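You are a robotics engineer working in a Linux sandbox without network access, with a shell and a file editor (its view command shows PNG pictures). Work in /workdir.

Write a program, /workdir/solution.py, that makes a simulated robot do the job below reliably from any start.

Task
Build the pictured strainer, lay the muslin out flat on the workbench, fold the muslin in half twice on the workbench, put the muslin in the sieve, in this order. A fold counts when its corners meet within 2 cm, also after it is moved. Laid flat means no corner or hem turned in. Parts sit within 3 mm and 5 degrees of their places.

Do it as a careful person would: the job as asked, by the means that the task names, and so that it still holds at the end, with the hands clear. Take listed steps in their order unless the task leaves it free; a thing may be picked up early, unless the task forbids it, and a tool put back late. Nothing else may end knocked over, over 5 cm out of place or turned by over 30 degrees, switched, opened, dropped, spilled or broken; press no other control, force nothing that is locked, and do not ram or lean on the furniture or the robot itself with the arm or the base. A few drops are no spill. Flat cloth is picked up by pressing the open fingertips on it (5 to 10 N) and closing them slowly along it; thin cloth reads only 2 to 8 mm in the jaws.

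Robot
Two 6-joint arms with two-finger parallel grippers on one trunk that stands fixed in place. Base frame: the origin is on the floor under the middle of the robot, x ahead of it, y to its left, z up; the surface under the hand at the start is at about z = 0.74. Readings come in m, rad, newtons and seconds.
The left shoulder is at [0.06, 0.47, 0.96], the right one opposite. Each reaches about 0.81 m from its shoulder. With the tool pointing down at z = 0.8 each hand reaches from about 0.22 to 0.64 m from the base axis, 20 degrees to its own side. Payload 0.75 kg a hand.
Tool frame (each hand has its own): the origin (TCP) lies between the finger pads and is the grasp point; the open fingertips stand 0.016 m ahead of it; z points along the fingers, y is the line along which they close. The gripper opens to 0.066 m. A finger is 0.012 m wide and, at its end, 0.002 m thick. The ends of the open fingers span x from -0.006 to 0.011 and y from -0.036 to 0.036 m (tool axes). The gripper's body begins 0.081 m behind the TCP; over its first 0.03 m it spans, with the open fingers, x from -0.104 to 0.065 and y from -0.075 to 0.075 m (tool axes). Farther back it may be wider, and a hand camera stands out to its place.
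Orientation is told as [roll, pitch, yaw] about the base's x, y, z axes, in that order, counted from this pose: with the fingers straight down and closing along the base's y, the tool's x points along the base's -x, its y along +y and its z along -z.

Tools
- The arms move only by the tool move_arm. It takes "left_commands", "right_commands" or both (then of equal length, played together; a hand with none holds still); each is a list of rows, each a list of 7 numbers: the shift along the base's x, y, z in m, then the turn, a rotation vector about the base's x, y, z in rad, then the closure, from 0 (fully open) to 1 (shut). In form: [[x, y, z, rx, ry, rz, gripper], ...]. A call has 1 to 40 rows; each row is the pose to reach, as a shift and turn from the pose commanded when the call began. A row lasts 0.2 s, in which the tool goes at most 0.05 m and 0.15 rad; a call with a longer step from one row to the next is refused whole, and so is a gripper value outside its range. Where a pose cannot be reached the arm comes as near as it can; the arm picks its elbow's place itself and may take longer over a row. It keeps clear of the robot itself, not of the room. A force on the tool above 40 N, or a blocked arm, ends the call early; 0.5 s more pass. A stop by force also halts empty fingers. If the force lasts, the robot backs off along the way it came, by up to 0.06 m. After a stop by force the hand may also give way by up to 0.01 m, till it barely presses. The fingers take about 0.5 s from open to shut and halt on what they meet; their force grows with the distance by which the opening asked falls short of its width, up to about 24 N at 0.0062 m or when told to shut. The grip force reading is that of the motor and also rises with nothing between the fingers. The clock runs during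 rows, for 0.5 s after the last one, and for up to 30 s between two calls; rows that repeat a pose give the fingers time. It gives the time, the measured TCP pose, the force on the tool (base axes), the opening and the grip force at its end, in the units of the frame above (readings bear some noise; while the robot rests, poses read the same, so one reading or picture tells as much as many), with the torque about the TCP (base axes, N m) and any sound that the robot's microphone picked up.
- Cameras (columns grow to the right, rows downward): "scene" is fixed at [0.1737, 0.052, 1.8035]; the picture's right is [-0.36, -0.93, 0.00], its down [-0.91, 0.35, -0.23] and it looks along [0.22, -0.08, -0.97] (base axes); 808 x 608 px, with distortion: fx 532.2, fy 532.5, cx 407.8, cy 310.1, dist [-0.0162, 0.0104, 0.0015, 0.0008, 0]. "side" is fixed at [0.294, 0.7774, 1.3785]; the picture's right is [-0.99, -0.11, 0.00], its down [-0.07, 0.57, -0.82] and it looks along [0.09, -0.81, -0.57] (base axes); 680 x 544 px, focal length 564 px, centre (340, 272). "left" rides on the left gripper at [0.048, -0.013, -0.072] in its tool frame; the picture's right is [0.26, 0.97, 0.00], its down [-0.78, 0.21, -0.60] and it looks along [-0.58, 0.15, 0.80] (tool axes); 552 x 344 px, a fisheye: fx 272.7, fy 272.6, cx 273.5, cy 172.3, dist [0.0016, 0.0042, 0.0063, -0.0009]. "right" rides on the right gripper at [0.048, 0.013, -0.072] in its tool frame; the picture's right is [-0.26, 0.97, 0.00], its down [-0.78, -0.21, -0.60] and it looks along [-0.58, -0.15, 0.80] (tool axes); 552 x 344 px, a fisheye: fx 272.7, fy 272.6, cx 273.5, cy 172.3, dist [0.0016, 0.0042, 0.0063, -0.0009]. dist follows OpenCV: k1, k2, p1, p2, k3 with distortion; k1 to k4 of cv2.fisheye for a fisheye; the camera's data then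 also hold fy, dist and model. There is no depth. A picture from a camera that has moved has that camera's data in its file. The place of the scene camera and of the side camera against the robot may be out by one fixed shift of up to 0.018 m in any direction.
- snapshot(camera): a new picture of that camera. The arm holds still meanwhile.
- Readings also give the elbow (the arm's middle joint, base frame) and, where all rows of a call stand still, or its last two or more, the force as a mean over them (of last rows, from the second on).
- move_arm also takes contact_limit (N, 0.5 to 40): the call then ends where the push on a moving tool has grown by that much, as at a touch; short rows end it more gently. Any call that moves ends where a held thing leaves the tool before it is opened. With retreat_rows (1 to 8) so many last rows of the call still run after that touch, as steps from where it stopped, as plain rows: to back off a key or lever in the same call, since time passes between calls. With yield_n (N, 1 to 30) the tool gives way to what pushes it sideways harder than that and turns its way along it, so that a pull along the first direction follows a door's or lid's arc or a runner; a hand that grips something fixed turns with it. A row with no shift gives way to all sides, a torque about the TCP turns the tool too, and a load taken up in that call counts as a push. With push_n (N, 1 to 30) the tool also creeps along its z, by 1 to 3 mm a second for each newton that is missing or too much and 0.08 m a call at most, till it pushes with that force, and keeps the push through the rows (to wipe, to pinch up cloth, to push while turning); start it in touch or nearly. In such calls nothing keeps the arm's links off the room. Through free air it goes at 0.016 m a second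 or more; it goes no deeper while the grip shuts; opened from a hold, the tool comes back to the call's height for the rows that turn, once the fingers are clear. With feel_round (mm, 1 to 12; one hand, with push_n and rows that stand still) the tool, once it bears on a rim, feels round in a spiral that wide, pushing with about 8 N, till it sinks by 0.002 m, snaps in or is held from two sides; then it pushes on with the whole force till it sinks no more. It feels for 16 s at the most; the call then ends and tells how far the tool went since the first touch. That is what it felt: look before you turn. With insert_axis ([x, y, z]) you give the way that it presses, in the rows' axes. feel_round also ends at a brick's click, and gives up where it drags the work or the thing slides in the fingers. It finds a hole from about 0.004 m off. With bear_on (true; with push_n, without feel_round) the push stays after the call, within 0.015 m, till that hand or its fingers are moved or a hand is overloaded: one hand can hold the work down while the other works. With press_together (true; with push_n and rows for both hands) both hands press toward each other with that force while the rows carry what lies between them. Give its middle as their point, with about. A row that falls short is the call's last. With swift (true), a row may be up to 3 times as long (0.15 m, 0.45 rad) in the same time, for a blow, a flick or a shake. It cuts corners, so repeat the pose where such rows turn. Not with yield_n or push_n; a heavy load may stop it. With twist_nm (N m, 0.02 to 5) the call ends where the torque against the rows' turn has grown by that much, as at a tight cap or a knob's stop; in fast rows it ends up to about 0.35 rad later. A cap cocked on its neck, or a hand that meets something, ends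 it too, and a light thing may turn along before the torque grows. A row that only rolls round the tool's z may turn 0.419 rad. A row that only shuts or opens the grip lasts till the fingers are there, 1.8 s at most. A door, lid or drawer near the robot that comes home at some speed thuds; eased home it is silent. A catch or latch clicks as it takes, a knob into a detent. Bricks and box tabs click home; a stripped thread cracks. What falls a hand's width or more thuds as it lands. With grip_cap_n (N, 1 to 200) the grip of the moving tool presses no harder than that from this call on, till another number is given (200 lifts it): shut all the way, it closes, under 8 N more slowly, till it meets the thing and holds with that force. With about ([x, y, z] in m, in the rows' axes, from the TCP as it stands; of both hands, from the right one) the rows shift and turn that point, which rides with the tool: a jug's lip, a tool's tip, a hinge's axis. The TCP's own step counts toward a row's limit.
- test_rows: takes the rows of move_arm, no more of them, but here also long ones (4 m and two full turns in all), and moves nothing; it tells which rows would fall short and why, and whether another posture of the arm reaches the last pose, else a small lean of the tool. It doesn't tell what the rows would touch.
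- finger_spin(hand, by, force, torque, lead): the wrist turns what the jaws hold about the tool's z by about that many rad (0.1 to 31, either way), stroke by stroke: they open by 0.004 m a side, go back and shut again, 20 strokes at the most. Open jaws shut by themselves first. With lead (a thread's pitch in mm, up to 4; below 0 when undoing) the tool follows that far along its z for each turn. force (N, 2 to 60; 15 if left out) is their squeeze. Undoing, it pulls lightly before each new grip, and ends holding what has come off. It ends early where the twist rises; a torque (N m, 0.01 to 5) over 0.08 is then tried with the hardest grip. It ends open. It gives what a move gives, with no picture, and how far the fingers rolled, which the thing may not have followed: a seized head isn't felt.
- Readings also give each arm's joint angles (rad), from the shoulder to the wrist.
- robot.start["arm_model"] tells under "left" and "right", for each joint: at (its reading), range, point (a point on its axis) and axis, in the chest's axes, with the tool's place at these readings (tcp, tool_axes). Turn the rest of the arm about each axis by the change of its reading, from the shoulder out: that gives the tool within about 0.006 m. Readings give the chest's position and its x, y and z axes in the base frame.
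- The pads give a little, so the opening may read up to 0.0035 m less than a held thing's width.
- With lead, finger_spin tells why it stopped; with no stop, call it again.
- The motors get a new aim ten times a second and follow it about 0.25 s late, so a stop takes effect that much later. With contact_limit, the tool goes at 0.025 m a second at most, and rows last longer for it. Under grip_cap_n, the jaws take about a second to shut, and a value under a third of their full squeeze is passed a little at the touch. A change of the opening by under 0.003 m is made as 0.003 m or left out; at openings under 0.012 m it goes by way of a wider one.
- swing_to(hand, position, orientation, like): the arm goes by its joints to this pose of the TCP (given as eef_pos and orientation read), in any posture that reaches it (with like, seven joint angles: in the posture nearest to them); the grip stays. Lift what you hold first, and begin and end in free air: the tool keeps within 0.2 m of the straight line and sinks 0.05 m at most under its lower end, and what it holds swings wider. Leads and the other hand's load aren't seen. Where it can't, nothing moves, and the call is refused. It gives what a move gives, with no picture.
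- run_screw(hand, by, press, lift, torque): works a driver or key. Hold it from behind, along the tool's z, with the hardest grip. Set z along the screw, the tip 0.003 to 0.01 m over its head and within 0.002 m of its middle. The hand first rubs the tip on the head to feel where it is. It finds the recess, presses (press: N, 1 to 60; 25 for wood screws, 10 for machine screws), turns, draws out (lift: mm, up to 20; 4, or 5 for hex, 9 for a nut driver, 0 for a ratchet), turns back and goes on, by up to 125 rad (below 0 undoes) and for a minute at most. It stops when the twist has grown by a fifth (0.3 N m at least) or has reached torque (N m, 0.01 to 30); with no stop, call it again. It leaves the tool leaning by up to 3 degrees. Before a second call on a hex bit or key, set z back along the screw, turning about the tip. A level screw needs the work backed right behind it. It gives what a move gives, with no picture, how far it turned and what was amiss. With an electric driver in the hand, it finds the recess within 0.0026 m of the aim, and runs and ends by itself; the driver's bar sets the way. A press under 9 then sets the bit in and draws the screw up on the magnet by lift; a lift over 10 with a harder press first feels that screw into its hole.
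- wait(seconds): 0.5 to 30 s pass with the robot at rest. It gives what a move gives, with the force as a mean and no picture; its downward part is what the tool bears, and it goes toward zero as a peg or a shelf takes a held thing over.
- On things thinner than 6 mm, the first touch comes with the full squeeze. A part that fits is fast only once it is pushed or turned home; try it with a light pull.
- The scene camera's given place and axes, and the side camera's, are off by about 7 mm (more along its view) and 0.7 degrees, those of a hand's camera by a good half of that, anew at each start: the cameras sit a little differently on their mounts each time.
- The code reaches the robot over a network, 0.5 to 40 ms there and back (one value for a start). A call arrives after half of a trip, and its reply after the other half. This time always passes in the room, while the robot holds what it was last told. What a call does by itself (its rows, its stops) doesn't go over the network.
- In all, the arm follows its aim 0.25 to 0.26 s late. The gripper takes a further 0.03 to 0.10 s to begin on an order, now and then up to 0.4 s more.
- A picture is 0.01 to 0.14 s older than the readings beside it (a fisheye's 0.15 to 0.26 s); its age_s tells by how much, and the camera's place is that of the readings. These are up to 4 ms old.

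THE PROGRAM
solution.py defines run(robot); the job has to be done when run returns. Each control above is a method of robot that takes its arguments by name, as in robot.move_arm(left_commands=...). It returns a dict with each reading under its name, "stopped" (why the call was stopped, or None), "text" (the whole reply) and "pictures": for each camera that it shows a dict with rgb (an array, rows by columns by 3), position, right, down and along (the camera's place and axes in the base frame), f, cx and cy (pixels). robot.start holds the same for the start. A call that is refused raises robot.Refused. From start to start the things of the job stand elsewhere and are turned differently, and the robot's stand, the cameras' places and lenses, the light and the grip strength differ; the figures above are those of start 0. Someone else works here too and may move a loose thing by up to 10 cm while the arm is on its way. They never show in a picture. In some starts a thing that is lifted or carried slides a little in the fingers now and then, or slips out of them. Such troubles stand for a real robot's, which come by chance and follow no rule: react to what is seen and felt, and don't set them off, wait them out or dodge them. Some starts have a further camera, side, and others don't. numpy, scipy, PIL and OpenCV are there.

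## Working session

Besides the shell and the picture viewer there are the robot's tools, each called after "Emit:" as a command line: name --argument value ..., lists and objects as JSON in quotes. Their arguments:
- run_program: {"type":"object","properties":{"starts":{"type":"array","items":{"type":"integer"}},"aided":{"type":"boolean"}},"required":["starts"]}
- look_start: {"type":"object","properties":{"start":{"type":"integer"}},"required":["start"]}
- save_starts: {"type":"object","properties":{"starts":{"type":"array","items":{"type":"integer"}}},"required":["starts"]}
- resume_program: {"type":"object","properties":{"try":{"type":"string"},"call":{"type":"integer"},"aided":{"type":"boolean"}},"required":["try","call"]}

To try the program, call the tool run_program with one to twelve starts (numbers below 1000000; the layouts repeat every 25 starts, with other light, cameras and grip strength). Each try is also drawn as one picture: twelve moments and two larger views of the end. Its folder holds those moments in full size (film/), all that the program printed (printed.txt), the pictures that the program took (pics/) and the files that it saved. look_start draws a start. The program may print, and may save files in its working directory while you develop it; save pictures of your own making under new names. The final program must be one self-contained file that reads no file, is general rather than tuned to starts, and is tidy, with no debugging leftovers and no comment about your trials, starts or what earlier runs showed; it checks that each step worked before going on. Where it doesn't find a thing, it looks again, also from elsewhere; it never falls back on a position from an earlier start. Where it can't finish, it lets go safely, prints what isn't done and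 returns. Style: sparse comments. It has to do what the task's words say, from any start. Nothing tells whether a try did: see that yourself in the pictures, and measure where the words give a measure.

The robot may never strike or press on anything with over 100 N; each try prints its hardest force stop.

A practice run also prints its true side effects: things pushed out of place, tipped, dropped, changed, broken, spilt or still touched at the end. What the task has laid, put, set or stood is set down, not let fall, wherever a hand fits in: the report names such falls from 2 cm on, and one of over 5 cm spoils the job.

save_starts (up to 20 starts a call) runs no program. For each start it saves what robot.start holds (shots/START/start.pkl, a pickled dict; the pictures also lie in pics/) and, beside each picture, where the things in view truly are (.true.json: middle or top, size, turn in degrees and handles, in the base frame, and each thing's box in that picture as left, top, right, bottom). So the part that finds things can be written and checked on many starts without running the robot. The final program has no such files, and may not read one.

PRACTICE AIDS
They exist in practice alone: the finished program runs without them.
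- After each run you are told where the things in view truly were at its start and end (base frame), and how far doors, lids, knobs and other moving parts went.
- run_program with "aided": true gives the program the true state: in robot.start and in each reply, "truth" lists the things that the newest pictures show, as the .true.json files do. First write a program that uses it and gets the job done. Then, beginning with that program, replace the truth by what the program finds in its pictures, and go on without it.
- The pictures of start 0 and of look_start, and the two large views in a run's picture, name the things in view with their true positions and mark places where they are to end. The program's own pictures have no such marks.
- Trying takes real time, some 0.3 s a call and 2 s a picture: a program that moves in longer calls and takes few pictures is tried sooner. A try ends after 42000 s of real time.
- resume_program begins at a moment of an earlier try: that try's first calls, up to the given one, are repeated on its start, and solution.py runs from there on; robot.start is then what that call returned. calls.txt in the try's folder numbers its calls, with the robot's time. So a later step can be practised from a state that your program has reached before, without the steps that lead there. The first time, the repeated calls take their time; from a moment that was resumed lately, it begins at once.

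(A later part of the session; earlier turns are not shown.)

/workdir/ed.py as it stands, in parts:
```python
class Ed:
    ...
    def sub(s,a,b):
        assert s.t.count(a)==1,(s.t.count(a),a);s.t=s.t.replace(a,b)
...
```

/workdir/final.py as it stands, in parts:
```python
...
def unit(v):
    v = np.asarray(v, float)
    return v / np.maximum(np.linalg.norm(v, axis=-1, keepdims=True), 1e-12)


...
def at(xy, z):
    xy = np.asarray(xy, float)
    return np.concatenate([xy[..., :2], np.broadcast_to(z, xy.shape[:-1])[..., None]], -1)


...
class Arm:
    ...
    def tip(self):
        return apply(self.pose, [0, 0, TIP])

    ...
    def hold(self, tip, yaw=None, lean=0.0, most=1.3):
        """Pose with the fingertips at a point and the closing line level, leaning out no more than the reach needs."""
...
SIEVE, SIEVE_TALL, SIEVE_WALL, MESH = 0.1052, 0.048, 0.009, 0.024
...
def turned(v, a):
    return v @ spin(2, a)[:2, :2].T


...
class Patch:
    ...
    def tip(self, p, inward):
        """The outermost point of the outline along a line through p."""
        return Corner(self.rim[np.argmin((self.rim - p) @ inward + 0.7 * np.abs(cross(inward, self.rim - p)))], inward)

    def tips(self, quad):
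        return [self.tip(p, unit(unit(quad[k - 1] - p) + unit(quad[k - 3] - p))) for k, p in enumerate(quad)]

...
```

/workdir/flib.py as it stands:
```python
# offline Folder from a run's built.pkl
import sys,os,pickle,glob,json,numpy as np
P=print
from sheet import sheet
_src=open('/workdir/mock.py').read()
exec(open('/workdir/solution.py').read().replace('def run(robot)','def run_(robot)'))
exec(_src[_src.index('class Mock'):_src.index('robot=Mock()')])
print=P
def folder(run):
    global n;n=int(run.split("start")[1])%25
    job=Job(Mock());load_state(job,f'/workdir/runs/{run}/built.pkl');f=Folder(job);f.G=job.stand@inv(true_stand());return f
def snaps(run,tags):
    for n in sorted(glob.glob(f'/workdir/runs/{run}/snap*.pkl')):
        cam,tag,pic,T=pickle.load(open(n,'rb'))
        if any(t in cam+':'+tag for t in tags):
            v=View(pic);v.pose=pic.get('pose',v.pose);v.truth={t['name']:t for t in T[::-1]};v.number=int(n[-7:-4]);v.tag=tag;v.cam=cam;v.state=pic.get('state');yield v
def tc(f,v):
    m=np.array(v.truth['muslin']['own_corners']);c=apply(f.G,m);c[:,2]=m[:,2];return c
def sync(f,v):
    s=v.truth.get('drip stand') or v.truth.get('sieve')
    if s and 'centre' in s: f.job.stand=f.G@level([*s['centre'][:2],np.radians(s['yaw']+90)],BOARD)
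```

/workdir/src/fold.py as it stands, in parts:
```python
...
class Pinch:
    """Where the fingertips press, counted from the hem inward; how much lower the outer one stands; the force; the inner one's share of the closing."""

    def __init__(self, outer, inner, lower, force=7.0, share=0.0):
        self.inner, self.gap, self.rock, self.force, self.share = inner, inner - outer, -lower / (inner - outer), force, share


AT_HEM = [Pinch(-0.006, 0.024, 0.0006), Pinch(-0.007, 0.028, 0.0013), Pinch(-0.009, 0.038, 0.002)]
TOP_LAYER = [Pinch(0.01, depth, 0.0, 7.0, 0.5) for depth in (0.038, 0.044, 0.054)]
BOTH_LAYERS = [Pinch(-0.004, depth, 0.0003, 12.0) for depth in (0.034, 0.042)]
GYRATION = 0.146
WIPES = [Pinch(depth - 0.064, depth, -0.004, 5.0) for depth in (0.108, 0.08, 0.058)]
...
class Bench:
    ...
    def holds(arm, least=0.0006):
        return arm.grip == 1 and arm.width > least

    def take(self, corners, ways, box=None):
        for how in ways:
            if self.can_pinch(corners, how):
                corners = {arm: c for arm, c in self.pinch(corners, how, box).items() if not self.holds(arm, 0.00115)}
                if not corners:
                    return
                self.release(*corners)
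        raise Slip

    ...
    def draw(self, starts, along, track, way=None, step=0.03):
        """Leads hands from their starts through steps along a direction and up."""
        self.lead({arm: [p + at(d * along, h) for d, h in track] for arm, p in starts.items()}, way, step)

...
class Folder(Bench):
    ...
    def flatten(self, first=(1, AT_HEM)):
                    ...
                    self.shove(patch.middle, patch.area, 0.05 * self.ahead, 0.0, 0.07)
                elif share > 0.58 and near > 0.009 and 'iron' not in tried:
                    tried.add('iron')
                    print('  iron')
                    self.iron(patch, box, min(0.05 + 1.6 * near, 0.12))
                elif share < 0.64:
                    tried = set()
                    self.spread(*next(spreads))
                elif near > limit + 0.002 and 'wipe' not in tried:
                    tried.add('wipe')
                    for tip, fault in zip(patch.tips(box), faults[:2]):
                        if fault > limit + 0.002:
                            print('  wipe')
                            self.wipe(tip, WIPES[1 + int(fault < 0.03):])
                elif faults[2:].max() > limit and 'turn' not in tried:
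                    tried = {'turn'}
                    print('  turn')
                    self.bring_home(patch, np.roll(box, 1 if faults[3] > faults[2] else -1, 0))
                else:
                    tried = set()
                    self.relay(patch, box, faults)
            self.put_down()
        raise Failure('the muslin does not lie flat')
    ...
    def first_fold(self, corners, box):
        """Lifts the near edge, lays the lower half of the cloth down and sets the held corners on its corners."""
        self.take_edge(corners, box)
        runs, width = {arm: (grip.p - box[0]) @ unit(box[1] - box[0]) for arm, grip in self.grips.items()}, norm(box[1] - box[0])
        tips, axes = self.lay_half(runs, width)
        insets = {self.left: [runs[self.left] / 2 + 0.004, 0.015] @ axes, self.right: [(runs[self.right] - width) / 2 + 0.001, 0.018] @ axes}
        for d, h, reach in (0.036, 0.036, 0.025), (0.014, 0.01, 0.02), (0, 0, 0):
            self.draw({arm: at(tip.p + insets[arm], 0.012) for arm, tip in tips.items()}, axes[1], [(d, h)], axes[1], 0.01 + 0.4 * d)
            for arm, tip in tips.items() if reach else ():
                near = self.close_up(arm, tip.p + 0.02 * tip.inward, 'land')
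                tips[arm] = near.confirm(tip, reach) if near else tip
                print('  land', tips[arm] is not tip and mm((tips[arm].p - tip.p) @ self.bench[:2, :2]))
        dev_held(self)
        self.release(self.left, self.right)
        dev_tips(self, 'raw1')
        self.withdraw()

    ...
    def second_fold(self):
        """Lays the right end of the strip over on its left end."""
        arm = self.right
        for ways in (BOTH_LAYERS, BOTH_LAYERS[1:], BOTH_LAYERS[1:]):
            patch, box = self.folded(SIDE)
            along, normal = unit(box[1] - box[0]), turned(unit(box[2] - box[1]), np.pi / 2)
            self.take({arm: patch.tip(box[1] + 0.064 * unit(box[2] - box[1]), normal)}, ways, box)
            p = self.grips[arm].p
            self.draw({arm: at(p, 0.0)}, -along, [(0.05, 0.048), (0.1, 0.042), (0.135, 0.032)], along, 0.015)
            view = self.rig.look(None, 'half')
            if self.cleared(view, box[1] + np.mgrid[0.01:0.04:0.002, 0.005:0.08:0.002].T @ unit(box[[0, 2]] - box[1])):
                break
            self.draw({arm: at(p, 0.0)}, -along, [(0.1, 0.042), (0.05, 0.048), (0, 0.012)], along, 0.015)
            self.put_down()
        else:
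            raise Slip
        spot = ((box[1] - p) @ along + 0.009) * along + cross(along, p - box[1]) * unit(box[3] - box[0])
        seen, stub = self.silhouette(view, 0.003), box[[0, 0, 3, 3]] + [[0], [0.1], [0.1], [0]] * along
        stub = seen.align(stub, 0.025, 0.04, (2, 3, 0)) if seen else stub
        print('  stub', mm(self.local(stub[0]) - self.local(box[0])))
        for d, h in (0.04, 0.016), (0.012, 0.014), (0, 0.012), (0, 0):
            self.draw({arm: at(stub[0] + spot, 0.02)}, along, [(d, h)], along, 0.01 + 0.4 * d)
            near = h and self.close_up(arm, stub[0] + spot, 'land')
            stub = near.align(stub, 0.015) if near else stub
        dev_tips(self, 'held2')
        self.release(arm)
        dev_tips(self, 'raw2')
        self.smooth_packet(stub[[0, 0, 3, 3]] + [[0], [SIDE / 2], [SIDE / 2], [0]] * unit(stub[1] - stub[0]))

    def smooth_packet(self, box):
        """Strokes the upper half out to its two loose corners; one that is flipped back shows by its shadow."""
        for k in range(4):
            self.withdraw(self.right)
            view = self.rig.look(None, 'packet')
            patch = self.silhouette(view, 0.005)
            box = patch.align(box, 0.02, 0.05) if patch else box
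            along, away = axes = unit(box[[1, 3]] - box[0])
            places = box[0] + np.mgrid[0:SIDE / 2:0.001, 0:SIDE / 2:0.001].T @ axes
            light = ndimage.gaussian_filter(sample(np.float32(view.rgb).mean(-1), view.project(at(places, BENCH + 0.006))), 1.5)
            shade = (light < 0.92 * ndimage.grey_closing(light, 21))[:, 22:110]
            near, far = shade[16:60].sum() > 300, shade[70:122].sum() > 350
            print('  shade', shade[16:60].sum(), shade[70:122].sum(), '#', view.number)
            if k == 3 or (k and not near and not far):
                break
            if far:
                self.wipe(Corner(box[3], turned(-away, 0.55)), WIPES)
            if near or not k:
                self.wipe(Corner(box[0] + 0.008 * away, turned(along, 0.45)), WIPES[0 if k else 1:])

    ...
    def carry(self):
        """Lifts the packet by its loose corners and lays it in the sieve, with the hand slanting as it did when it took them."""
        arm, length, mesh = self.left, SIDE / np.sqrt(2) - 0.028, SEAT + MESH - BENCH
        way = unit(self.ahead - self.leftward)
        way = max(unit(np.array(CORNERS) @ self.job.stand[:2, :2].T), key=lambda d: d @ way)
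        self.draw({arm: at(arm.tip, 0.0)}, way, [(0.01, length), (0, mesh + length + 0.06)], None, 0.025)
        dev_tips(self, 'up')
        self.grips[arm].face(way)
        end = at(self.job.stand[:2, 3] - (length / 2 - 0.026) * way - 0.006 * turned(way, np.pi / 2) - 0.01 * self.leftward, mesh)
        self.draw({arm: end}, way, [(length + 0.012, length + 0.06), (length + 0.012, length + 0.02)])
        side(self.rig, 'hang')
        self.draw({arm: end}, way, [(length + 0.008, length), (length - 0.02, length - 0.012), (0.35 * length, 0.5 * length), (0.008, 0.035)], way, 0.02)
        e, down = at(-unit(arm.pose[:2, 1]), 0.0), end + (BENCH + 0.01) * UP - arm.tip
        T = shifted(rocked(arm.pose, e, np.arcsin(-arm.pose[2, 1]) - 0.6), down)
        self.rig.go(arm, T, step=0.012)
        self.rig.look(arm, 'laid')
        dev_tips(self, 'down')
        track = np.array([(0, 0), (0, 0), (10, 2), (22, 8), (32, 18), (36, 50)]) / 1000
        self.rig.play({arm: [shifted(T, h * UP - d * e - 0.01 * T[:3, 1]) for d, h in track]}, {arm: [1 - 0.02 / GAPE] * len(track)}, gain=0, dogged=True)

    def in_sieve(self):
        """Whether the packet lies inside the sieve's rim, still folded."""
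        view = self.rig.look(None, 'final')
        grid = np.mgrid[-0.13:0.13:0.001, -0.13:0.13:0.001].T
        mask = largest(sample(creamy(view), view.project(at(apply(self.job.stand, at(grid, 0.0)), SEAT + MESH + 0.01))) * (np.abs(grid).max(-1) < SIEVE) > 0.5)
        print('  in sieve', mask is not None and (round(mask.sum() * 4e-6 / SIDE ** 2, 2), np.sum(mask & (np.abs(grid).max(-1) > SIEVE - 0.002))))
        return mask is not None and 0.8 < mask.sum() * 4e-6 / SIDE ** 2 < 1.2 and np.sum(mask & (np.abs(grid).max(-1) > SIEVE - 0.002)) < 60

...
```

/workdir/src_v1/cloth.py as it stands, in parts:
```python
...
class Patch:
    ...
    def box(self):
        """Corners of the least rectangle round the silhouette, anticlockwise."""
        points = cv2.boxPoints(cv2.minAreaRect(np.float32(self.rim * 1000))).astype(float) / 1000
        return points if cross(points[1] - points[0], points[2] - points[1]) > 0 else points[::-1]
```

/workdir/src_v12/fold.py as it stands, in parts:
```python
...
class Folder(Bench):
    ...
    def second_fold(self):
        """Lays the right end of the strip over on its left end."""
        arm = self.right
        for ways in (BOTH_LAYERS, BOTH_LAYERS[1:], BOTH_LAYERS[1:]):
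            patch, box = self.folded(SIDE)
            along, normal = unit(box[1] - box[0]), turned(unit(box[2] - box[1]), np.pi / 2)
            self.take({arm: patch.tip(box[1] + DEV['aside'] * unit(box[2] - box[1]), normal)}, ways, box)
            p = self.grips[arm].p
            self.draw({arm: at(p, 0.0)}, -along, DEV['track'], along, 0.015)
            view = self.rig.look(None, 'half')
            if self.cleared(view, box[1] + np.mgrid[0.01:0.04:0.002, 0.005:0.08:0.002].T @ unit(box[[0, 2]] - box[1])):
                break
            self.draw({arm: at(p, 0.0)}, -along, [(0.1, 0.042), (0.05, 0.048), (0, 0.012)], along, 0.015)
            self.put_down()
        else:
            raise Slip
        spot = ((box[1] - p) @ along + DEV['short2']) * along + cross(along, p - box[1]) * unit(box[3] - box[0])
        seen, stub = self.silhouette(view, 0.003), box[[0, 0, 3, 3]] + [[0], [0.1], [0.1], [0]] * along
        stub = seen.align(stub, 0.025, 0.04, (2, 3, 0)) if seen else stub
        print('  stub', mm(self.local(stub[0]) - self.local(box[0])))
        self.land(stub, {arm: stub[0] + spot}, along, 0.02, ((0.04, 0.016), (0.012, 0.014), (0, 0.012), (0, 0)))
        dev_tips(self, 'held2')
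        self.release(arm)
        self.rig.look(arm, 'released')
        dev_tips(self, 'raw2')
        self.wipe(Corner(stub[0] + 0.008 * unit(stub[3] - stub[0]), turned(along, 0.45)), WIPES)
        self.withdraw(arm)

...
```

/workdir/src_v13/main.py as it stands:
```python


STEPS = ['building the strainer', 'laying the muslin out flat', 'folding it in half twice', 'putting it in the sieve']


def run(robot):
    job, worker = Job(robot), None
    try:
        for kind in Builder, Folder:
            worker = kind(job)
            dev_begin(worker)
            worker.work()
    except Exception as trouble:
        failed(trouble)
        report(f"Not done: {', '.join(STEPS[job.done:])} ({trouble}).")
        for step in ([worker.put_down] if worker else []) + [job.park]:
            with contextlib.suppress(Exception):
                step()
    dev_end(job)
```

```bash
cd /workdir && python3 - <<'E'
from ed import *
with Ed('fold.py') as e:
    e.sub('''    """Where the fingertips press, counted from the hem inward; how much lower the outer one stands; the force; the inner one's share of the closing."""

    def __init__(self, outer, inner, lower, force=7.0, share=0.0):
        self.inner, self.gap, self.rock, self.force, self.share = inner, inner - outer, -lower / (inner - outer), force, share
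''','''    """Where the fingertips press, counted from the hem inward; how much lower the outer one stands; the force;
    the inner one's share of the closing; and the least opening that tells of a good hold."""

    def __init__(self, outer, inner, lower, force=7.0, share=0.0, least=0.00115):
        self.inner, self.gap, self.rock = inner, inner - outer, -lower / (inner - outer)
        self.force, self.share, self.least = force, share, least
''')
    e.sub("Pinch(-0.004, depth, 0.0003, 12.0) for","Pinch(-0.004, depth, 0.0003, 12.0, least=0.0017) for")
    e.sub("if not self.holds(arm, 0.00115)}","if not self.holds(arm, how.least)}")
    e.sub('''        for d, h, reach in (0.036, 0.036, 0.025), (0.014, 0.01, 0.02), (0, 0, 0):
            self.draw({arm: at(tip.p + insets[arm], 0.012) for arm, tip in tips.items()}, axes[1], [(d, h)], axes[1], 0.01 + 0.4 * d)
''','''        for d, h, reach in (0.032, 0.036, 0.025), (0.01, 0.01, 0.02), (0, 0, 0):
            early = {self.left: 0.0, self.right: 0.005 * bool(d) * axes[1]}
            self.draw({arm: at(tip.p + insets[arm] - early[arm], 0.012) for arm, tip in tips.items()}, axes[1], [(d, h)], axes[1], 0.01 + 0.4 * d)
''')
    e.sub("(runs[self.right] - width) / 2 + 0.001, 0.018]","(runs[self.right] - width) / 2 + 0.004, 0.018]")
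    e.sub("box[1] + 0.064 * unit(box[2] - box[1])","box[1] + 0.08 * unit(box[2] - box[1])")
    e.sub("((box[1] - p) @ along + 0.009)","((box[1] - p) @ along + 0.006)")
    e.sub("turned(along, 0.45)), WIPES[0 if k else 1:])","turned(along, 0.45)), WIPES)")
    e.sub('''                elif near > limit + 0.002 and 'wipe' not in tried:''','''                elif near > limit and 'wipe' not in tried:''')
    e.sub('''                        if fault > limit + 0.002:''','''                        if fault > limit:''')
    e.sub('''                elif faults[2:].max() > limit and 'turn' not in tried:''','''                elif share > 0.9 and max(faults.max(), limit) < 0.016:
                    limit = 0.016
                elif faults[2:].max() > limit and 'turn' not in tried:''')
    e.sub("> SIEVE - 0.002)) < 60","> SIEVE - 0.002)) < 150")
    e.sub("- 0.006 * turned(way, np.pi / 2) - 0.01 * self.leftward, mesh)","- 0.006 * turned(way, np.pi / 2) - 0.01 * self.leftward - 0.015 * self.ahead, mesh)")
E
./mk.sh src/dev.py src/main.py && python3 smoke.py 066_start43 | tail -8; python3 smokeb.py 067_start33 | tail
```

```text
  spread 1
  slide 2 [-161  -10] 0 miss [-1  0]
  pinch T0 l1.7 t43 s18 r1.7 t79 s5 # 109
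  stretch [0, 0, 0, 0, 0, 0] 311
  hang [247 216] f 0 -1
FAIL Failure('time') [('run_', 2702), ('work', 2500), ('flatten', 2227), ('dev_state', 2620)]
DONE 440

take ok NoneType
take ok NoneType
take ok NoneType
survey ok ndarray
survey ok NoneType
take_sieve ok NoneType
mount ok bool
```

```bash
cd /workdir && cat smoke.py; python3 smoke.py 067_start25 | cut -c1-100 | tail -32
```

```text
# runs the cloth pipeline on recorded pictures (by tag) with mock kinematics, to catch exceptions
from flib import *
import random,traceback,collections
os.makedirs('/tmp/mock_start0',exist_ok=True);os.chdir('/tmp/mock_start0')
run=sys.argv[1];f=folder(run);pool=collections.defaultdict(list)
for r in sys.argv[1:]:
    for v in snaps(r,[':']): pool[v.cam,v.tag].append(v);pool[v.cam,None].append(v)
alias={'folded':'strip'};cnt=collections.Counter()
def look(self,arm=None,tag=''):
    cam=arm.name if arm else 'scene';tag=tag or sys._getframe(1).f_code.co_name;fr=sys._getframe(2)
    if tag=='folded' and fr.f_locals['width']<.2: tag='fold2'
    L=pool[cam,tag] or pool[cam,None];v=L[cnt[cam,tag]%len(L)];cnt[cam,tag]+=1;LOG.append(1)
    if isinstance(v.truth,dict): v.truth=list(v.truth.values())
    note_truth(v.truth);return v
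Rig.look=look;side=lambda *a:0;Rig.allows=lambda *a:True
_jut=Folder.jut
def jut(s,b,g):
    try: return _jut(s,b,g)
    except Slip: P("jutslip");return b
Folder.jut=jut
OUT=[];print=lambda *a:OUT.append(' '.join(map(str,a)))
Job_=Job;job=f.job;job.calibrate=job.park;Job=lambda r:job;Builder.legs=Builder.sieve=lambda s:None
import flib;flib.from_strip=lambda *a:f
run_(job.rig.robot)
P(' '.join(o.split()[0] if not o.startswith(('FAIL','SLIP')) else '\n'+o[:300]+'\n' for o in OUT))
  hang [246 236] f 1 1
state 324 0.74 76/79z6 128/84z1 5/8z1 38/15z1 at [24 48] # 84
  iron
  slide 3 [-89 -20] 16 miss [2 1]
  slide 4 [109   0] 0 miss [1 0]
state 347 0.96 3/4z6 10/12z12 5/9z1 8/5z1 at [  0 -51] # 85
  pinch H0 l1.7 t21 s7 r1.7 t17 s5 # 89
  half [ 0 46] lead [  4 -10] w -17 off [  5   1   9 266] # 90
  half [1 3] lead [ 8 35] w -34 off [ 6  5  9 -5] # 91
  half [6 1] lead [-2 23] w -29 off [ 6  6  9 -3] # 92
  half [4 0] lead [-1 15] w -16 off [ 5  5  9 -4] # 93
  land False
  land False
  land [ 3 -1]
  land [-4 -3]
  held l [ -8  15 -15] [ 0 15  2] r [-39  -5 -10] [-15  -4  -6]
RAW1 389 L [-9 -2] R [ 2 12] z [ 1 11  6  1] # 100
  folded [ 0  3 10 -3] [0 0 1 6] [4 4 4 1]
  pinch B0 r1.7 t70 s0 # 103
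  pinch B1 r1.7 t65 s0 # 105
  SLIP take
FAIL Slip() [('work', 2503), ('second_fold', 2330), ('take', 2029)]
strainer 0.78 [50 45] -5
state 412 0.26 # 107
  spread 1
  slide 2 [-77   4] 0 miss [-1  0]
  pinch T0 l1.7 t15 s18 r1.7 t127 s5 # 113
  stretch [0, 0, 0, 0, 0, 0, 0] 331
  hang [246 236] f 1 1
FAIL Failure('time') [('run_', 2702), ('work', 2500), ('flatten', 2227), ('dev_state', 2620)]
DONE 454
```

```bash
cd /workdir && grep -n "0017" mock.py | cut -c1-200; sed -i 's/0\.0017/0.0021/; s/\.0017/.0021/' mock.py; python3 smoke.py 067_start25 | cut -c1-70 | tail -8
```

```text
13:        if g is not None: s.r[a+'_width']=max((1-g)*GAPE,.0017)
  scooped 2.1 [ -5   9 -20] [  6   9 -21] [  2   7 -24] [  1   1 -31] 
  left behind 0.0 1.0
UP 264 [-11 -55] [-2 -4] [1 2] [4 8] z [374 384 382 385] gap 13 14 # 6
DOWN 272 [218 244] [-10   1] [-6  2] [-6  5] z [165 167 171 178] gap 1
END 277 [-45  49] [-6  0] [-4  1] [-2  4] z [144 150 150 150] gap 6 8 
  in sieve (np.float64(1.03), np.int64(75))
DONE 277
```

Emit:
run_program --starts '[26,28,31,33,34,36,38,39,40,41,44,46]' --aided true

```text
start 26: the program ran to its end; ended at 781 s after 589 calls; force stops 0; side effects: none; picture: runs/075_start26/film.png
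truly, at the start (base frame, m): bamboo leg middle [0.395, 0.148, 0.81], turned 85.0 degrees; bamboo leg middle [0.391, 0.088, 0.81], turned 85.0 degrees; bamboo leg middle [0.386, 0.028, 0.81], turned 85.0 degrees; bamboo leg middle [0.381, -0.032, 0.81], turned 85.0 degrees; sieve middle [0.58, 0.251, 0.772], turned -92.0 degrees; muslin middle [0.426, -0.311, 0.761], its own corners [[0.517, -0.313, 0.748], [0.454, -0.26, 0.741], [0.347, -0.268, 0.742], [0.426, -0.421, 0.747]], 22% lying open; workbench top [0.63, -0.288, 0.74], turned 85.0 degrees; sieve top [0.58, 0.251, 0.772], turned 88.0 degrees; drip stand middle [0.543, -0.015, 0.771], turned -95.0 degrees; parts board middle [0.518, 0.108, 0.75], turned -95.0 degrees; basket middle [0.382, -0.639, 0.765], turned -95.0 degrees; steel platter middle [0.556, -0.653, 0.752], turned -95.0 degrees
truly, at the end (base frame, m): bamboo leg middle [0.449, 0.076, 0.817], turned 82.0 degrees; bamboo leg middle [0.449, -0.1, 0.816], turned 68.0 degrees; bamboo leg middle [0.625, -0.102, 0.816], turned 67.0 degrees; sieve middle [0.569, 0.038, 0.848], turned -85.0 degrees; muslin middle [0.544, 0.01, 0.835], its own corners [[0.478, 0.069, 0.837], [0.478, 0.027, 0.825], [0.495, 0.094, 0.843], [0.477, 0.087, 0.838]], 26% lying open; workbench top [0.63, -0.288, 0.74], turned 85.0 degrees; sieve top [0.569, 0.038, 0.848], turned 95.0 degrees; basket middle [0.382, -0.639, 0.765], turned -95.0 degrees
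truly, parts that move: yellow key slides from 0 (shut) to 2 (open) mm: -0 at the start, -0 to -0 on the way, -0 at the end

start 28: the program ran to its end; ended at 623 s after 415 calls; force stops 0; side effects: none; picture: runs/075_start28/film.png
truly, at the start (base frame, m): bamboo leg middle [0.389, 0.159, 0.81], turned 90.0 degrees; bamboo leg middle [0.389, 0.099, 0.81], turned 90.0 degrees; bamboo leg middle [0.39, 0.039, 0.81], turned 90.0 degrees; bamboo leg middle [0.39, -0.021, 0.81], turned 90.0 degrees; sieve middle [0.617, 0.281, 0.772], turned -86.0 degrees; muslin middle [0.439, -0.29, 0.76], its own corners [[0.523, -0.286, 0.746], [0.464, -0.236, 0.741], [0.362, -0.235, 0.741], [0.435, -0.39, 0.741]], 22% lying open; workbench top [0.66, -0.255, 0.74], turned 90.0 degrees; sieve top [0.617, 0.281, 0.772], turned 94.0 degrees; parts board middle [0.514, 0.13, 0.75], turned -90.0 degrees; drip stand middle [0.55, 0.01, 0.771], turned -90.0 degrees
truly, at the end (base frame, m): bamboo leg middle [0.686, 0.151, 0.816], turned 150.0 degrees; bamboo leg middle [0.51, 0.153, 0.816], turned 95.0 degrees; bamboo leg middle [0.508, -0.023, 0.816], turned 79.0 degrees; sieve middle [0.598, 0.063, 0.883], turned -90.0 degrees; muslin middle [0.595, 0.006, 0.878], its own corners [[0.523, -0.049, 0.813], [0.542, 0.128, 0.884], [0.54, 0.126, 0.891], [0.568, -0.077, 0.848]], 35% lying open; workbench top [0.66, -0.255, 0.74], turned 90.0 degrees; sieve top [0.598, 0.063, 0.883], turned 90.0 degrees; basket middle [0.442, -0.626, 0.765], turned -90.0 degrees; folded yellow t-shirt middle [0.521, 0.581, 0.769], turned -89.0 degrees
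truly, parts that move: yellow key slides from 0 (shut) to 2 (open) mm: -0 at the start, -0 to -0 on the way, -0 at the end

start 31: the program ran to its end; ended at 557 s after 384 calls; force stops 2, the hardest at 40 N; side effects: none; picture: runs/075_start31/film.png
truly, at the start (base frame, m): bamboo leg middle [0.317, 0.139, 0.81], turned 94.0 degrees; bamboo leg middle [0.321, 0.079, 0.81], turned 94.0 degrees; bamboo leg middle [0.325, 0.02, 0.81], turned 94.0 degrees; bamboo leg middle [0.328, -0.04, 0.81], turned 94.0 degrees; sieve middle [0.471, 0.239, 0.772], turned -86.0 degrees; muslin middle [0.464, -0.278, 0.761], its own corners [[0.551, -0.231, 0.747], [0.47, -0.208, 0.741], [0.379, -0.236, 0.746], [0.506, -0.35, 0.741]], 20% lying open; workbench top [0.612, -0.258, 0.74], turned 94.0 degrees; sieve top [0.471, 0.239, 0.772], turned 94.0 degrees; parts board middle [0.444, 0.117, 0.75], turned -86.0 degrees; drip stand middle [0.486, 0.0, 0.771], turned -86.0 degrees
truly, at the end (base frame, m): bamboo leg middle [0.614, 0.15, 0.816], turned 156.0 degrees; bamboo leg middle [0.438, 0.14, 0.816], turned 101.0 degrees; bamboo leg middle [0.449, -0.036, 0.816], turned 80.0 degrees; sieve middle [0.532, 0.056, 0.883], turned -87.0 degrees; muslin middle [0.536, 0.05, 0.89], its own corners [[0.458, 0.119, 0.886], [0.451, 0.102, 0.89], [0.536, 0.113, 0.907], [0.488, 0.091, 0.897]], 28% lying open; workbench top [0.612, -0.258, 0.74], turned 94.0 degrees; sieve top [0.532, 0.056, 0.883], turned 93.0 degrees; basket middle [0.417, -0.641, 0.765], turned -86.0 degrees; parts board middle [0.444, 0.117, 0.75], turned -86.0 degrees; steel platter middle [0.591, -0.63, 0.752], turned -86.0 degrees; small balance middle [0.542, -0.848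, 0.772], turned -86.0 degrees; drip stand middle [0.532, 0.057, 0.771], turned -87.0 degrees; yellow key middle [0.467, -0.903, 0.773], slid to -0.0 (shut 0.0, open 0.002)
truly, parts that move: yellow key slides from 0 (shut) to 2 (open) mm: -0 at the start, -0 to -0 on the way, -0 at the end

start 33: the program ran to its end; ended at 507 s after 366 calls; force stops 0; side effects: none; picture: runs/075_start33/film.png
truly, at the start (base frame, m): bamboo leg middle [0.353, 0.195, 0.81], turned 87.0 degrees; bamboo leg middle [0.35, 0.135, 0.81], turned 87.0 degrees; bamboo leg middle [0.347, 0.075, 0.81], turned 87.0 degrees; bamboo leg middle [0.344, 0.015, 0.81], turned 87.0 degrees; sieve middle [0.571, 0.295, 0.772], turned -1.0 degrees; muslin middle [0.395, -0.225, 0.758], its own corners [[0.486, -0.234, 0.744], [0.445, -0.159, 0.741], [0.325, -0.15, 0.741], [0.392, -0.32, 0.741]], 24% lying open; workbench top [0.6, -0.234, 0.74], turned 87.0 degrees; sieve top [0.571, 0.295, 0.772], turned 179.0 degrees; parts board middle [0.477, 0.158, 0.75], turned -93.0 degrees; drip stand middle [0.505, 0.036, 0.771], turned -93.0 degrees
truly, at the end (base frame, m): bamboo leg middle [0.484, 0.186, 0.816], turned 87.0 degrees; bamboo leg middle [0.461, 0.011, 0.816], turned 69.0 degrees; bamboo leg middle [0.635, -0.013, 0.816], turned 61.0 degrees; sieve middle [0.561, 0.086, 0.883], turned -7.0 degrees; muslin middle [0.559, 0.086, 0.887], its own corners [[0.496, 0.149, 0.897], [0.501, 0.151, 0.884], [0.496, 0.15, 0.891], [0.519, 0.146, 0.886]], 25% lying open; workbench top [0.6, -0.234, 0.74], turned 87.0 degrees; sieve top [0.561, 0.086, 0.883], turned 83.0 degrees; basket middle [0.361, -0.592, 0.765], turned -93.0 degrees; parts board middle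 [0.477, 0.158, 0.75], turned -93.0 degrees; steel platter middle [0.536, -0.601, 0.752], turned -93.0 degrees; small balance middle [0.461, -0.813, 0.772], turned -93.0 degrees; drip stand middle [0.56, 0.086, 0.771], turned -98.0 degrees; yellow key middle [0.381, -0.858, 0.773], slid to -0.0 (shut 0.0, open 0.002)
truly, parts that move: yellow key slides from 0 (shut) to 2 (open) mm: -0 at the start, -0 to -0 on the way, -0 at the end

start 34: the program ran to its end; ended at 807 s after 629 calls; force stops 0; side effects: none; picture: runs/075_start34/film.png
truly, at the start (base frame, m): bamboo leg middle [0.329, 0.134, 0.81], turned 85.0 degrees; bamboo leg middle [0.324, 0.074, 0.81], turned 85.0 degrees; bamboo leg middle [0.318, 0.014, 0.81], turned 85.0 degrees; bamboo leg middle [0.313, -0.046, 0.81], turned 85.0 degrees; sieve middle [0.579, 0.204, 0.772], turned -97.0 degrees; muslin middle [0.324, -0.352, 0.758], its own corners [[0.412, -0.332, 0.745], [0.351, -0.282, 0.741], [0.24, -0.344, 0.743], [0.33, -0.441, 0.74]], 21% lying open; workbench top [0.559, -0.304, 0.74], turned 85.0 degrees; sieve top [0.579, 0.204, 0.772], turned 83.0 degrees; drip stand middle [0.475, -0.031, 0.771], turned -95.0 degrees; parts board middle [0.451, 0.092, 0.75], turned -95.0 degrees; basket middle [0.306, -0.653, 0.765], turned -95.0 degrees; steel platter middle [0.481, -0.669, 0.752], turned -95.0 degrees
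truly, at the end (base frame, m): bamboo leg middle [0.453, 0.119, 0.816], turned 86.0 degrees; bamboo leg middle [0.436, -0.056, 0.816], turned 68.0 degrees; bamboo leg middle [0.611, -0.073, 0.816], turned 62.0 degrees; sieve middle [0.532, 0.022, 0.883], turned -96.0 degrees; muslin middle [0.34, -0.258, 0.745], its own corners [[0.277, -0.193, 0.741], [0.262, -0.224, 0.752], [0.285, -0.296, 0.755], [0.326, -0.261, 0.743]], 24% lying open; workbench top [0.559, -0.304, 0.74], turned 85.0 degrees; sieve top [0.532, 0.022, 0.883], turned 84.0 degrees; basket middle [0.306, -0.653, 0.765], turned -95.0 degrees; folded yellow t-shirt middle [0.501, 0.54, 0.769], turned -94.0 degrees; folded yellow t-shirt middle [0.519, 0.544, 0.749], turned -97.0 degrees; steel platter middle [0.481, -0.669, 0.752], turned -95.0 degrees
truly, parts that move: yellow key slides from 0 (shut) to 2 (open) mm: -0 at the start, -0 to -0 on the way, -0 at the end

start 36: the program ran to its end; ended at 514 s after 412 calls; force stops 0; side effects: none; picture: runs/075_start36/film.png
truly, at the start (base frame, m): bamboo leg middle [0.335, 0.333, 0.81], turned 91.0 degrees; bamboo leg middle [0.336, 0.273, 0.81], turned 91.0 degrees; bamboo leg middle [0.337, 0.213, 0.81], turned 91.0 degrees; bamboo leg middle [0.338, 0.153, 0.81], turned 91.0 degrees; sieve middle [0.553, 0.444, 0.772], turned -10.0 degrees; muslin middle [0.397, -0.078, 0.762], its own corners [[0.46, -0.142, 0.754], [0.461, -0.054, 0.74], [0.344, 0.003, 0.742], [0.377, -0.147, 0.741]], 23% lying open; workbench top [0.61, -0.078, 0.74], turned 91.0 degrees; sieve top [0.553, 0.444, 0.772], turned 170.0 degrees; drip stand middle [0.497, 0.185, 0.771], turned -89.0 degrees; parts board middle [0.461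, 0.305, 0.75], turned -89.0 degrees
truly, at the end (base frame, m): bamboo leg middle [0.592, 0.281, 0.816], turned 108.0 degrees; bamboo leg middle [0.407, 0.114, 0.816], turned 51.0 degrees; bamboo leg middle [0.416, 0.29, 0.816], turned 146.0 degrees; sieve middle [0.499, 0.198, 0.883], turned -3.0 degrees; muslin middle [0.502, 0.195, 0.887], its own corners [[0.435, 0.242, 0.903], [0.451, 0.247, 0.884], [0.438, 0.26, 0.896], [0.449, 0.264, 0.895]], 26% lying open; workbench top [0.61, -0.078, 0.74], turned 91.0 degrees; sieve top [0.499, 0.198, 0.883], turned 87.0 degrees; basket middle [0.396, -0.451, 0.765], turned -89.0 degrees; parts board middle [0.461, 0.305, 0.75], turned -89.0 degrees; steel platter middle [0.571, -0.449, 0.752], turned -89.0 degrees; drip stand middle [0.499, 0.198, 0.771], turned -93.0 degrees; small balance middle [0.511, -0.664, 0.772], turned -89.0 degrees; yellow key middle [0.433, -0.715, 0.773], slid to -0.0 (shut 0.0, open 0.002)
truly, parts that move: yellow key slides from 0 (shut) to 2 (open) mm: -0 at the start, -0 to -0 on the way, -0 at the end

start 38: the program ran to its end; ended at 654 s after 466 calls; force stops 0; side effects: none; picture: runs/075_start38/film.png
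truly, at the start (base frame, m): bamboo leg middle [0.296, 0.266, 0.81], turned 97.0 degrees; bamboo leg middle [0.303, 0.206, 0.81], turned 97.0 degrees; bamboo leg middle [0.31, 0.147, 0.81], turned 97.0 degrees; bamboo leg middle [0.317, 0.087, 0.81], turned 97.0 degrees; sieve middle [0.535, 0.38, 0.772], turned 8.0 degrees; muslin middle [0.517, -0.193, 0.76], its own corners [[0.613, -0.18, 0.748], [0.549, -0.131, 0.741], [0.449, -0.156, 0.741], [0.525, -0.291, 0.741]], 21% lying open; workbench top [0.611, -0.116, 0.74], turned 97.0 degrees; sieve top [0.535, 0.38, 0.772], turned -172.0 degrees; drip stand middle [0.472, 0.135, 0.771], turned -83.0 degrees; parts board middle [0.424, 0.25, 0.75], turned -83.0 degrees; leaflet middle [0.817, 0.154, 0.873], turned -83.0 degrees
truly, at the end (base frame, m): bamboo leg middle [0.569, 0.058, 0.816], turned 155.0 degrees; bamboo leg middle [0.55, 0.233, 0.816], turned 97.0 degrees; bamboo leg middle [0.375, 0.213, 0.816], turned 109.0 degrees; bamboo leg middle [0.394, 0.039, 0.816], turned 87.0 degrees; sieve middle [0.472, 0.136, 0.883], turned 7.0 degrees; muslin middle [0.402, -0.13, 0.744], its own corners [[0.41, -0.175, 0.748], [0.318, -0.119, 0.741], [0.311, -0.122, 0.75], [0.313, -0.081, 0.75]], 28% lying open; workbench top [0.611, -0.116, 0.74], turned 97.0 degrees; sieve top [0.472, 0.136, 0.883], turned 97.0 degrees; folded yellow t-shirt middle [0.381, 0.699, 0.769], turned -82.0 degrees; basket middle [0.435, -0.508, 0.765], turned -83.0 degrees; folded yellow t-shirt middle [0.398, 0.707, 0.749], turned -85.0 degrees
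truly, parts that move: yellow key slides from 0 (shut) to 2 (open) mm: -0 at the start, -0 to -0 on the way, -0 at the end

start 39: the program ran to its end; ended at 526 s after 387 calls; force stops 0; side effects: none; picture: runs/075_start39/film.png
truly, at the start (base frame, m): bamboo leg middle [0.344, 0.343, 0.81], turned 90.0 degrees; bamboo leg middle [0.344, 0.283, 0.81], turned 90.0 degrees; bamboo leg middle [0.345, 0.223, 0.81], turned 90.0 degrees; bamboo leg middle [0.345, 0.163, 0.81], turned 90.0 degrees; sieve middle [0.554, 0.442, 0.772], turned 98.0 degrees; muslin middle [0.503, -0.109, 0.758], its own corners [[0.584, -0.113, 0.741], [0.537, -0.061, 0.741], [0.456, -0.097, 0.741], [0.51, -0.166, 0.741]], 20% lying open; workbench top [0.616, -0.069, 0.74], turned 90.0 degrees; sieve top [0.554, 0.442, 0.772], turned -82.0 degrees; drip stand middle [0.505, 0.195, 0.771], turned -90.0 degrees; parts board middle [0.469, 0.314, 0.75], turned -90.0 degrees; basket middle [0.4, -0.441, 0.765], turned -90.0 degrees
truly, at the end (base frame, m): bamboo leg middle [0.592, 0.11, 0.816], turned 135.0 degrees; bamboo leg middle [0.591, 0.286, 0.816], turned 107.0 degrees; bamboo leg middle [0.415, 0.285, 0.816], turned 101.0 degrees; bamboo leg middle [0.416, 0.109, 0.816], turned 91.0 degrees; sieve middle [0.504, 0.198, 0.883], turned 90.0 degrees; muslin middle [0.505, 0.188, 0.888], its own corners [[0.432, 0.23, 0.894], [0.435, 0.238, 0.884], [0.431, 0.237, 0.886], [0.449, 0.253, 0.895]], 26% lying open; workbench top [0.616, -0.069, 0.74], turned 90.0 degrees; sieve top [0.504, 0.198, 0.883], turned 90.0 degrees; basket middle [0.4, -0.441, 0.765], turned -90.0 degrees; parts board middle [0.469, 0.315, 0.75], turned -90.0 degrees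; steel platter middle [0.575, -0.44, 0.752], turned -90.0 degrees; drip stand middle [0.503, 0.197, 0.771], turned -90.0 degrees; small balance middle [0.514, -0.655, 0.772], turned -90.0 degrees; yellow key middle [0.436, -0.706, 0.773], slid to -0.0 (shut 0.0, open 0.002)
truly, parts that move: yellow key slides from 0 (shut) to 2 (open) mm: -0 at the start, -0 to -0 on the way, -0 at the end

start 40: the program ran to its end; ended at 679 s after 476 calls; force stops 0; side effects: none; picture: runs/075_start40/film.png
truly, at the start (base frame, m): bamboo leg middle [0.337, 0.137, 0.81], turned 93.0 degrees; bamboo leg middle [0.34, 0.077, 0.81], turned 93.0 degrees; bamboo leg middle [0.343, 0.018, 0.81], turned 93.0 degrees; bamboo leg middle [0.345, -0.042, 0.81], turned 93.0 degrees; sieve middle [0.522, 0.253, 0.772], turned 98.0 degrees; muslin middle [0.522, -0.311, 0.764], its own corners [[0.613, -0.333, 0.741], [0.562, -0.274, 0.741], [0.469, -0.23, 0.785], [0.526, -0.384, 0.741]], 23% lying open; workbench top [0.624, -0.265, 0.74], turned 93.0 degrees; sieve top [0.522, 0.253, 0.772], turned -82.0 degrees; parts board middle [0.463, 0.113, 0.75], turned -87.0 degrees; drip stand middle [0.504, -0.005, 0.771], turned -87.0 degrees
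truly, at the end (base frame, m): bamboo leg middle [0.634, 0.142, 0.816], turned 156.0 degrees; bamboo leg middle [0.458, 0.131, 0.816], turned 98.0 degrees; bamboo leg middle [0.47, -0.045, 0.816], turned 82.0 degrees; bamboo leg middle [0.645, -0.033, 0.816], turned 71.0 degrees; sieve middle [0.552, 0.049, 0.883], turned 94.0 degrees; muslin middle [0.36, -0.19, 0.756], its own corners [[0.414, -0.15, 0.741], [0.307, -0.222, 0.741], [0.369, -0.271, 0.752], [0.44, -0.192, 0.747]], 25% lying open; workbench top [0.624, -0.265, 0.74], turned 93.0 degrees; sieve top [0.552, 0.049, 0.883], turned 94.0 degrees; folded yellow t-shirt middle [0.452, 0.564, 0.769], turned -86.0 degrees; basket middle [0.422, -0.645, 0.765], turned -87.0 degrees; folded yellow t-shirt middle [0.469, 0.57, 0.749], turned -89.0 degrees
truly, parts that move: yellow key slides from 0 (shut) to 2 (open) mm: -0 at the start, -0 to -0 on the way, -0 at the end

start 41: the program ran to its end; ended at 481 s after 348 calls; force stops 0; side effects: none; picture: runs/075_start41/film.png
truly, at the start (base frame, m): bamboo leg middle [0.328, 0.351, 0.81], turned 93.0 degrees; bamboo leg middle [0.33, 0.291, 0.81], turned 93.0 degrees; bamboo leg middle [0.333, 0.231, 0.81], turned 93.0 degrees; bamboo leg middle [0.336, 0.171, 0.81], turned 93.0 degrees; sieve middle [0.512, 0.465, 0.772], turned -10.0 degrees; muslin middle [0.499, -0.123, 0.759], its own corners [[0.584, -0.092, 0.748], [0.516, -0.046, 0.741], [0.424, -0.097, 0.773], [0.525, -0.211, 0.74]], 21% lying open; workbench top [0.615, -0.052, 0.74], turned 93.0 degrees; sieve top [0.512, 0.465, 0.772], turned 170.0 degrees; drip stand middle [0.494, 0.208, 0.771], turned -87.0 degrees; parts board middle [0.454, 0.326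, 0.75], turned -87.0 degrees; leaflet middle [0.778, 0.183, 0.873], turned -90.0 degrees; basket middle [0.412, -0.431, 0.765], turned -87.0 degrees
truly, at the end (base frame, m): bamboo leg middle [0.584, 0.125, 0.816], turned 140.0 degrees; bamboo leg middle [0.402, 0.295, 0.816], turned 99.0 degrees; bamboo leg middle [0.408, 0.119, 0.816], turned 85.0 degrees; bamboo leg middle [0.578, 0.301, 0.816], turned 120.0 degrees; sieve middle [0.494, 0.21, 0.883], turned 2.0 degrees; muslin middle [0.492, 0.206, 0.887], its own corners [[0.43, 0.262, 0.89], [0.439, 0.276, 0.884], [0.431, 0.273, 0.888], [0.438, 0.281, 0.891]], 26% lying open; workbench top [0.615, -0.052, 0.74], turned 93.0 degrees; sieve top [0.494, 0.21, 0.883], turned 92.0 degrees; basket middle [0.412, -0.431, 0.765], turned -87.0 degrees; parts board middle [0.454, 0.326, 0.75], turned -87.0 degrees; steel platter middle [0.587, -0.424, 0.752], turned -87.0 degrees; drip stand middle [0.493, 0.21, 0.771], turned -88.0 degrees; small balance middle [0.533, -0.641, 0.772], turned -87.0 degrees; yellow key middle [0.458, -0.695, 0.773], slid to -0.0 (shut 0.0, open 0.002)
truly, parts that move: yellow key slides from 0 (shut) to 2 (open) mm: -0 at the start, -0 to -0 on the way, -0 at the end

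start 44: the program ran to its end; ended at 664 s after 448 calls; force stops 0; side effects: none; picture: runs/075_start44/film.png
truly, at the start (base frame, m): bamboo leg middle [0.32, 0.198, 0.81], turned 91.0 degrees; bamboo leg middle [0.322, 0.138, 0.81], turned 91.0 degrees; bamboo leg middle [0.323, 0.078, 0.81], turned 91.0 degrees; bamboo leg middle [0.325, 0.018, 0.81], turned 91.0 degrees; sieve middle [0.454, 0.321, 0.772], turned 2.0 degrees; muslin middle [0.422, -0.214, 0.755], its own corners [[0.539, -0.203, 0.743], [0.473, -0.141, 0.741], [0.364, -0.128, 0.744], [0.36, -0.345, 0.742]], 37% lying open; workbench top [0.6, -0.21, 0.74], turned 91.0 degrees; sieve top [0.454, 0.321, 0.772], turned -178.0 degrees; parts board middle [0.446, 0.171, 0.75], turned -89.0 degrees; drip stand middle [0.484, 0.052, 0.771], turned -89.0 degrees; basket middle [0.39, -0.586, 0.765], turned -89.0 degrees
truly, at the end (base frame, m): bamboo leg middle [0.621, 0.197, 0.816], turned 149.0 degrees; bamboo leg middle [0.445, 0.197, 0.816], turned 94.0 degrees; bamboo leg middle [0.446, 0.021, 0.816], turned 80.0 degrees; bamboo leg middle [0.622, 0.021, 0.816], turned 68.0 degrees; sieve middle [0.534, 0.108, 0.883], turned 0.0 degrees; muslin middle [0.369, -0.217, 0.745], its own corners [[0.302, -0.263, 0.743], [0.318, -0.132, 0.741], [0.292, -0.143, 0.744], [0.32, -0.149, 0.751]], 30% lying open; workbench top [0.6, -0.21, 0.74], turned 91.0 degrees; sieve top [0.534, 0.108, 0.883], turned 90.0 degrees; basket middle [0.39, -0.586, 0.765], turned -89.0 degrees; folded yellow t-shirt middle [0.443, 0.622, 0.769], turned -87.0 degrees; folded yellow t-shirt middle [0.46, 0.628, 0.749], turned -90.0 degrees
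truly, parts that move: yellow key slides from 0 (shut) to 2 (open) mm: -0 at the start, -0 to -0 on the way, -0 at the end

start 46: the program ran to its end; ended at 555 s after 515 calls; force stops 0; side effects: none; picture: runs/075_start46/film.png
truly, at the start (base frame, m): bamboo leg middle [0.302, 0.255, 0.81], turned 93.0 degrees; bamboo leg middle [0.305, 0.195, 0.81], turned 93.0 degrees; bamboo leg middle [0.308, 0.135, 0.81], turned 93.0 degrees; bamboo leg middle [0.311, 0.075, 0.81], turned 93.0 degrees; sieve middle [0.5, 0.386, 0.772], turned 174.0 degrees; muslin middle [0.452, -0.169, 0.762], its own corners [[0.538, -0.221, 0.745], [0.503, -0.106, 0.741], [0.405, -0.084, 0.743], [0.436, -0.254, 0.741]], 22% lying open; workbench top [0.591, -0.147, 0.74], turned 93.0 degrees; sieve top [0.5, 0.386, 0.772], turned -6.0 degrees; drip stand middle [0.469, 0.113, 0.771], turned -87.0 degrees; parts board middle [0.428, 0.231, 0.75], turned -87.0 degrees; basket middle [0.39, -0.527, 0.765], turned -87.0 degrees
truly, at the end (base frame, m): bamboo leg middle [0.554, 0.034, 0.816], turned 150.0 degrees; bamboo leg middle [0.372, 0.204, 0.816], turned 100.0 degrees; bamboo leg middle [0.378, 0.028, 0.816], turned 80.0 degrees; sieve middle [0.463, 0.119, 0.883], turned -178.0 degrees; muslin middle [0.463, 0.105, 0.888], its own corners [[0.407, 0.174, 0.889], [0.398, 0.159, 0.887], [0.399, 0.172, 0.884], [0.403, 0.173, 0.889]], 26% lying open; workbench top [0.591, -0.147, 0.74], turned 93.0 degrees; sieve top [0.463, 0.119, 0.883], turned 92.0 degrees; basket middle [0.39, -0.527, 0.765], turned -87.0 degrees; parts board middle [0.428, 0.231, 0.75], turned -87.0 degrees; steel platter middle [0.565, -0.518, 0.752], turned -87.0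 degrees; drip stand middle [0.463, 0.119, 0.771], turned -88.0 degrees; small balance middle [0.513, -0.736, 0.772], turned -87.0 degrees; yellow key middle [0.437, -0.79, 0.773], slid to -0.0 (shut 0.0, open 0.002)
truly, parts that move: yellow key slides from 0 (shut) to 2 (open) mm: -0 at the start, -0 to -0 on the way, -0 at the end
```

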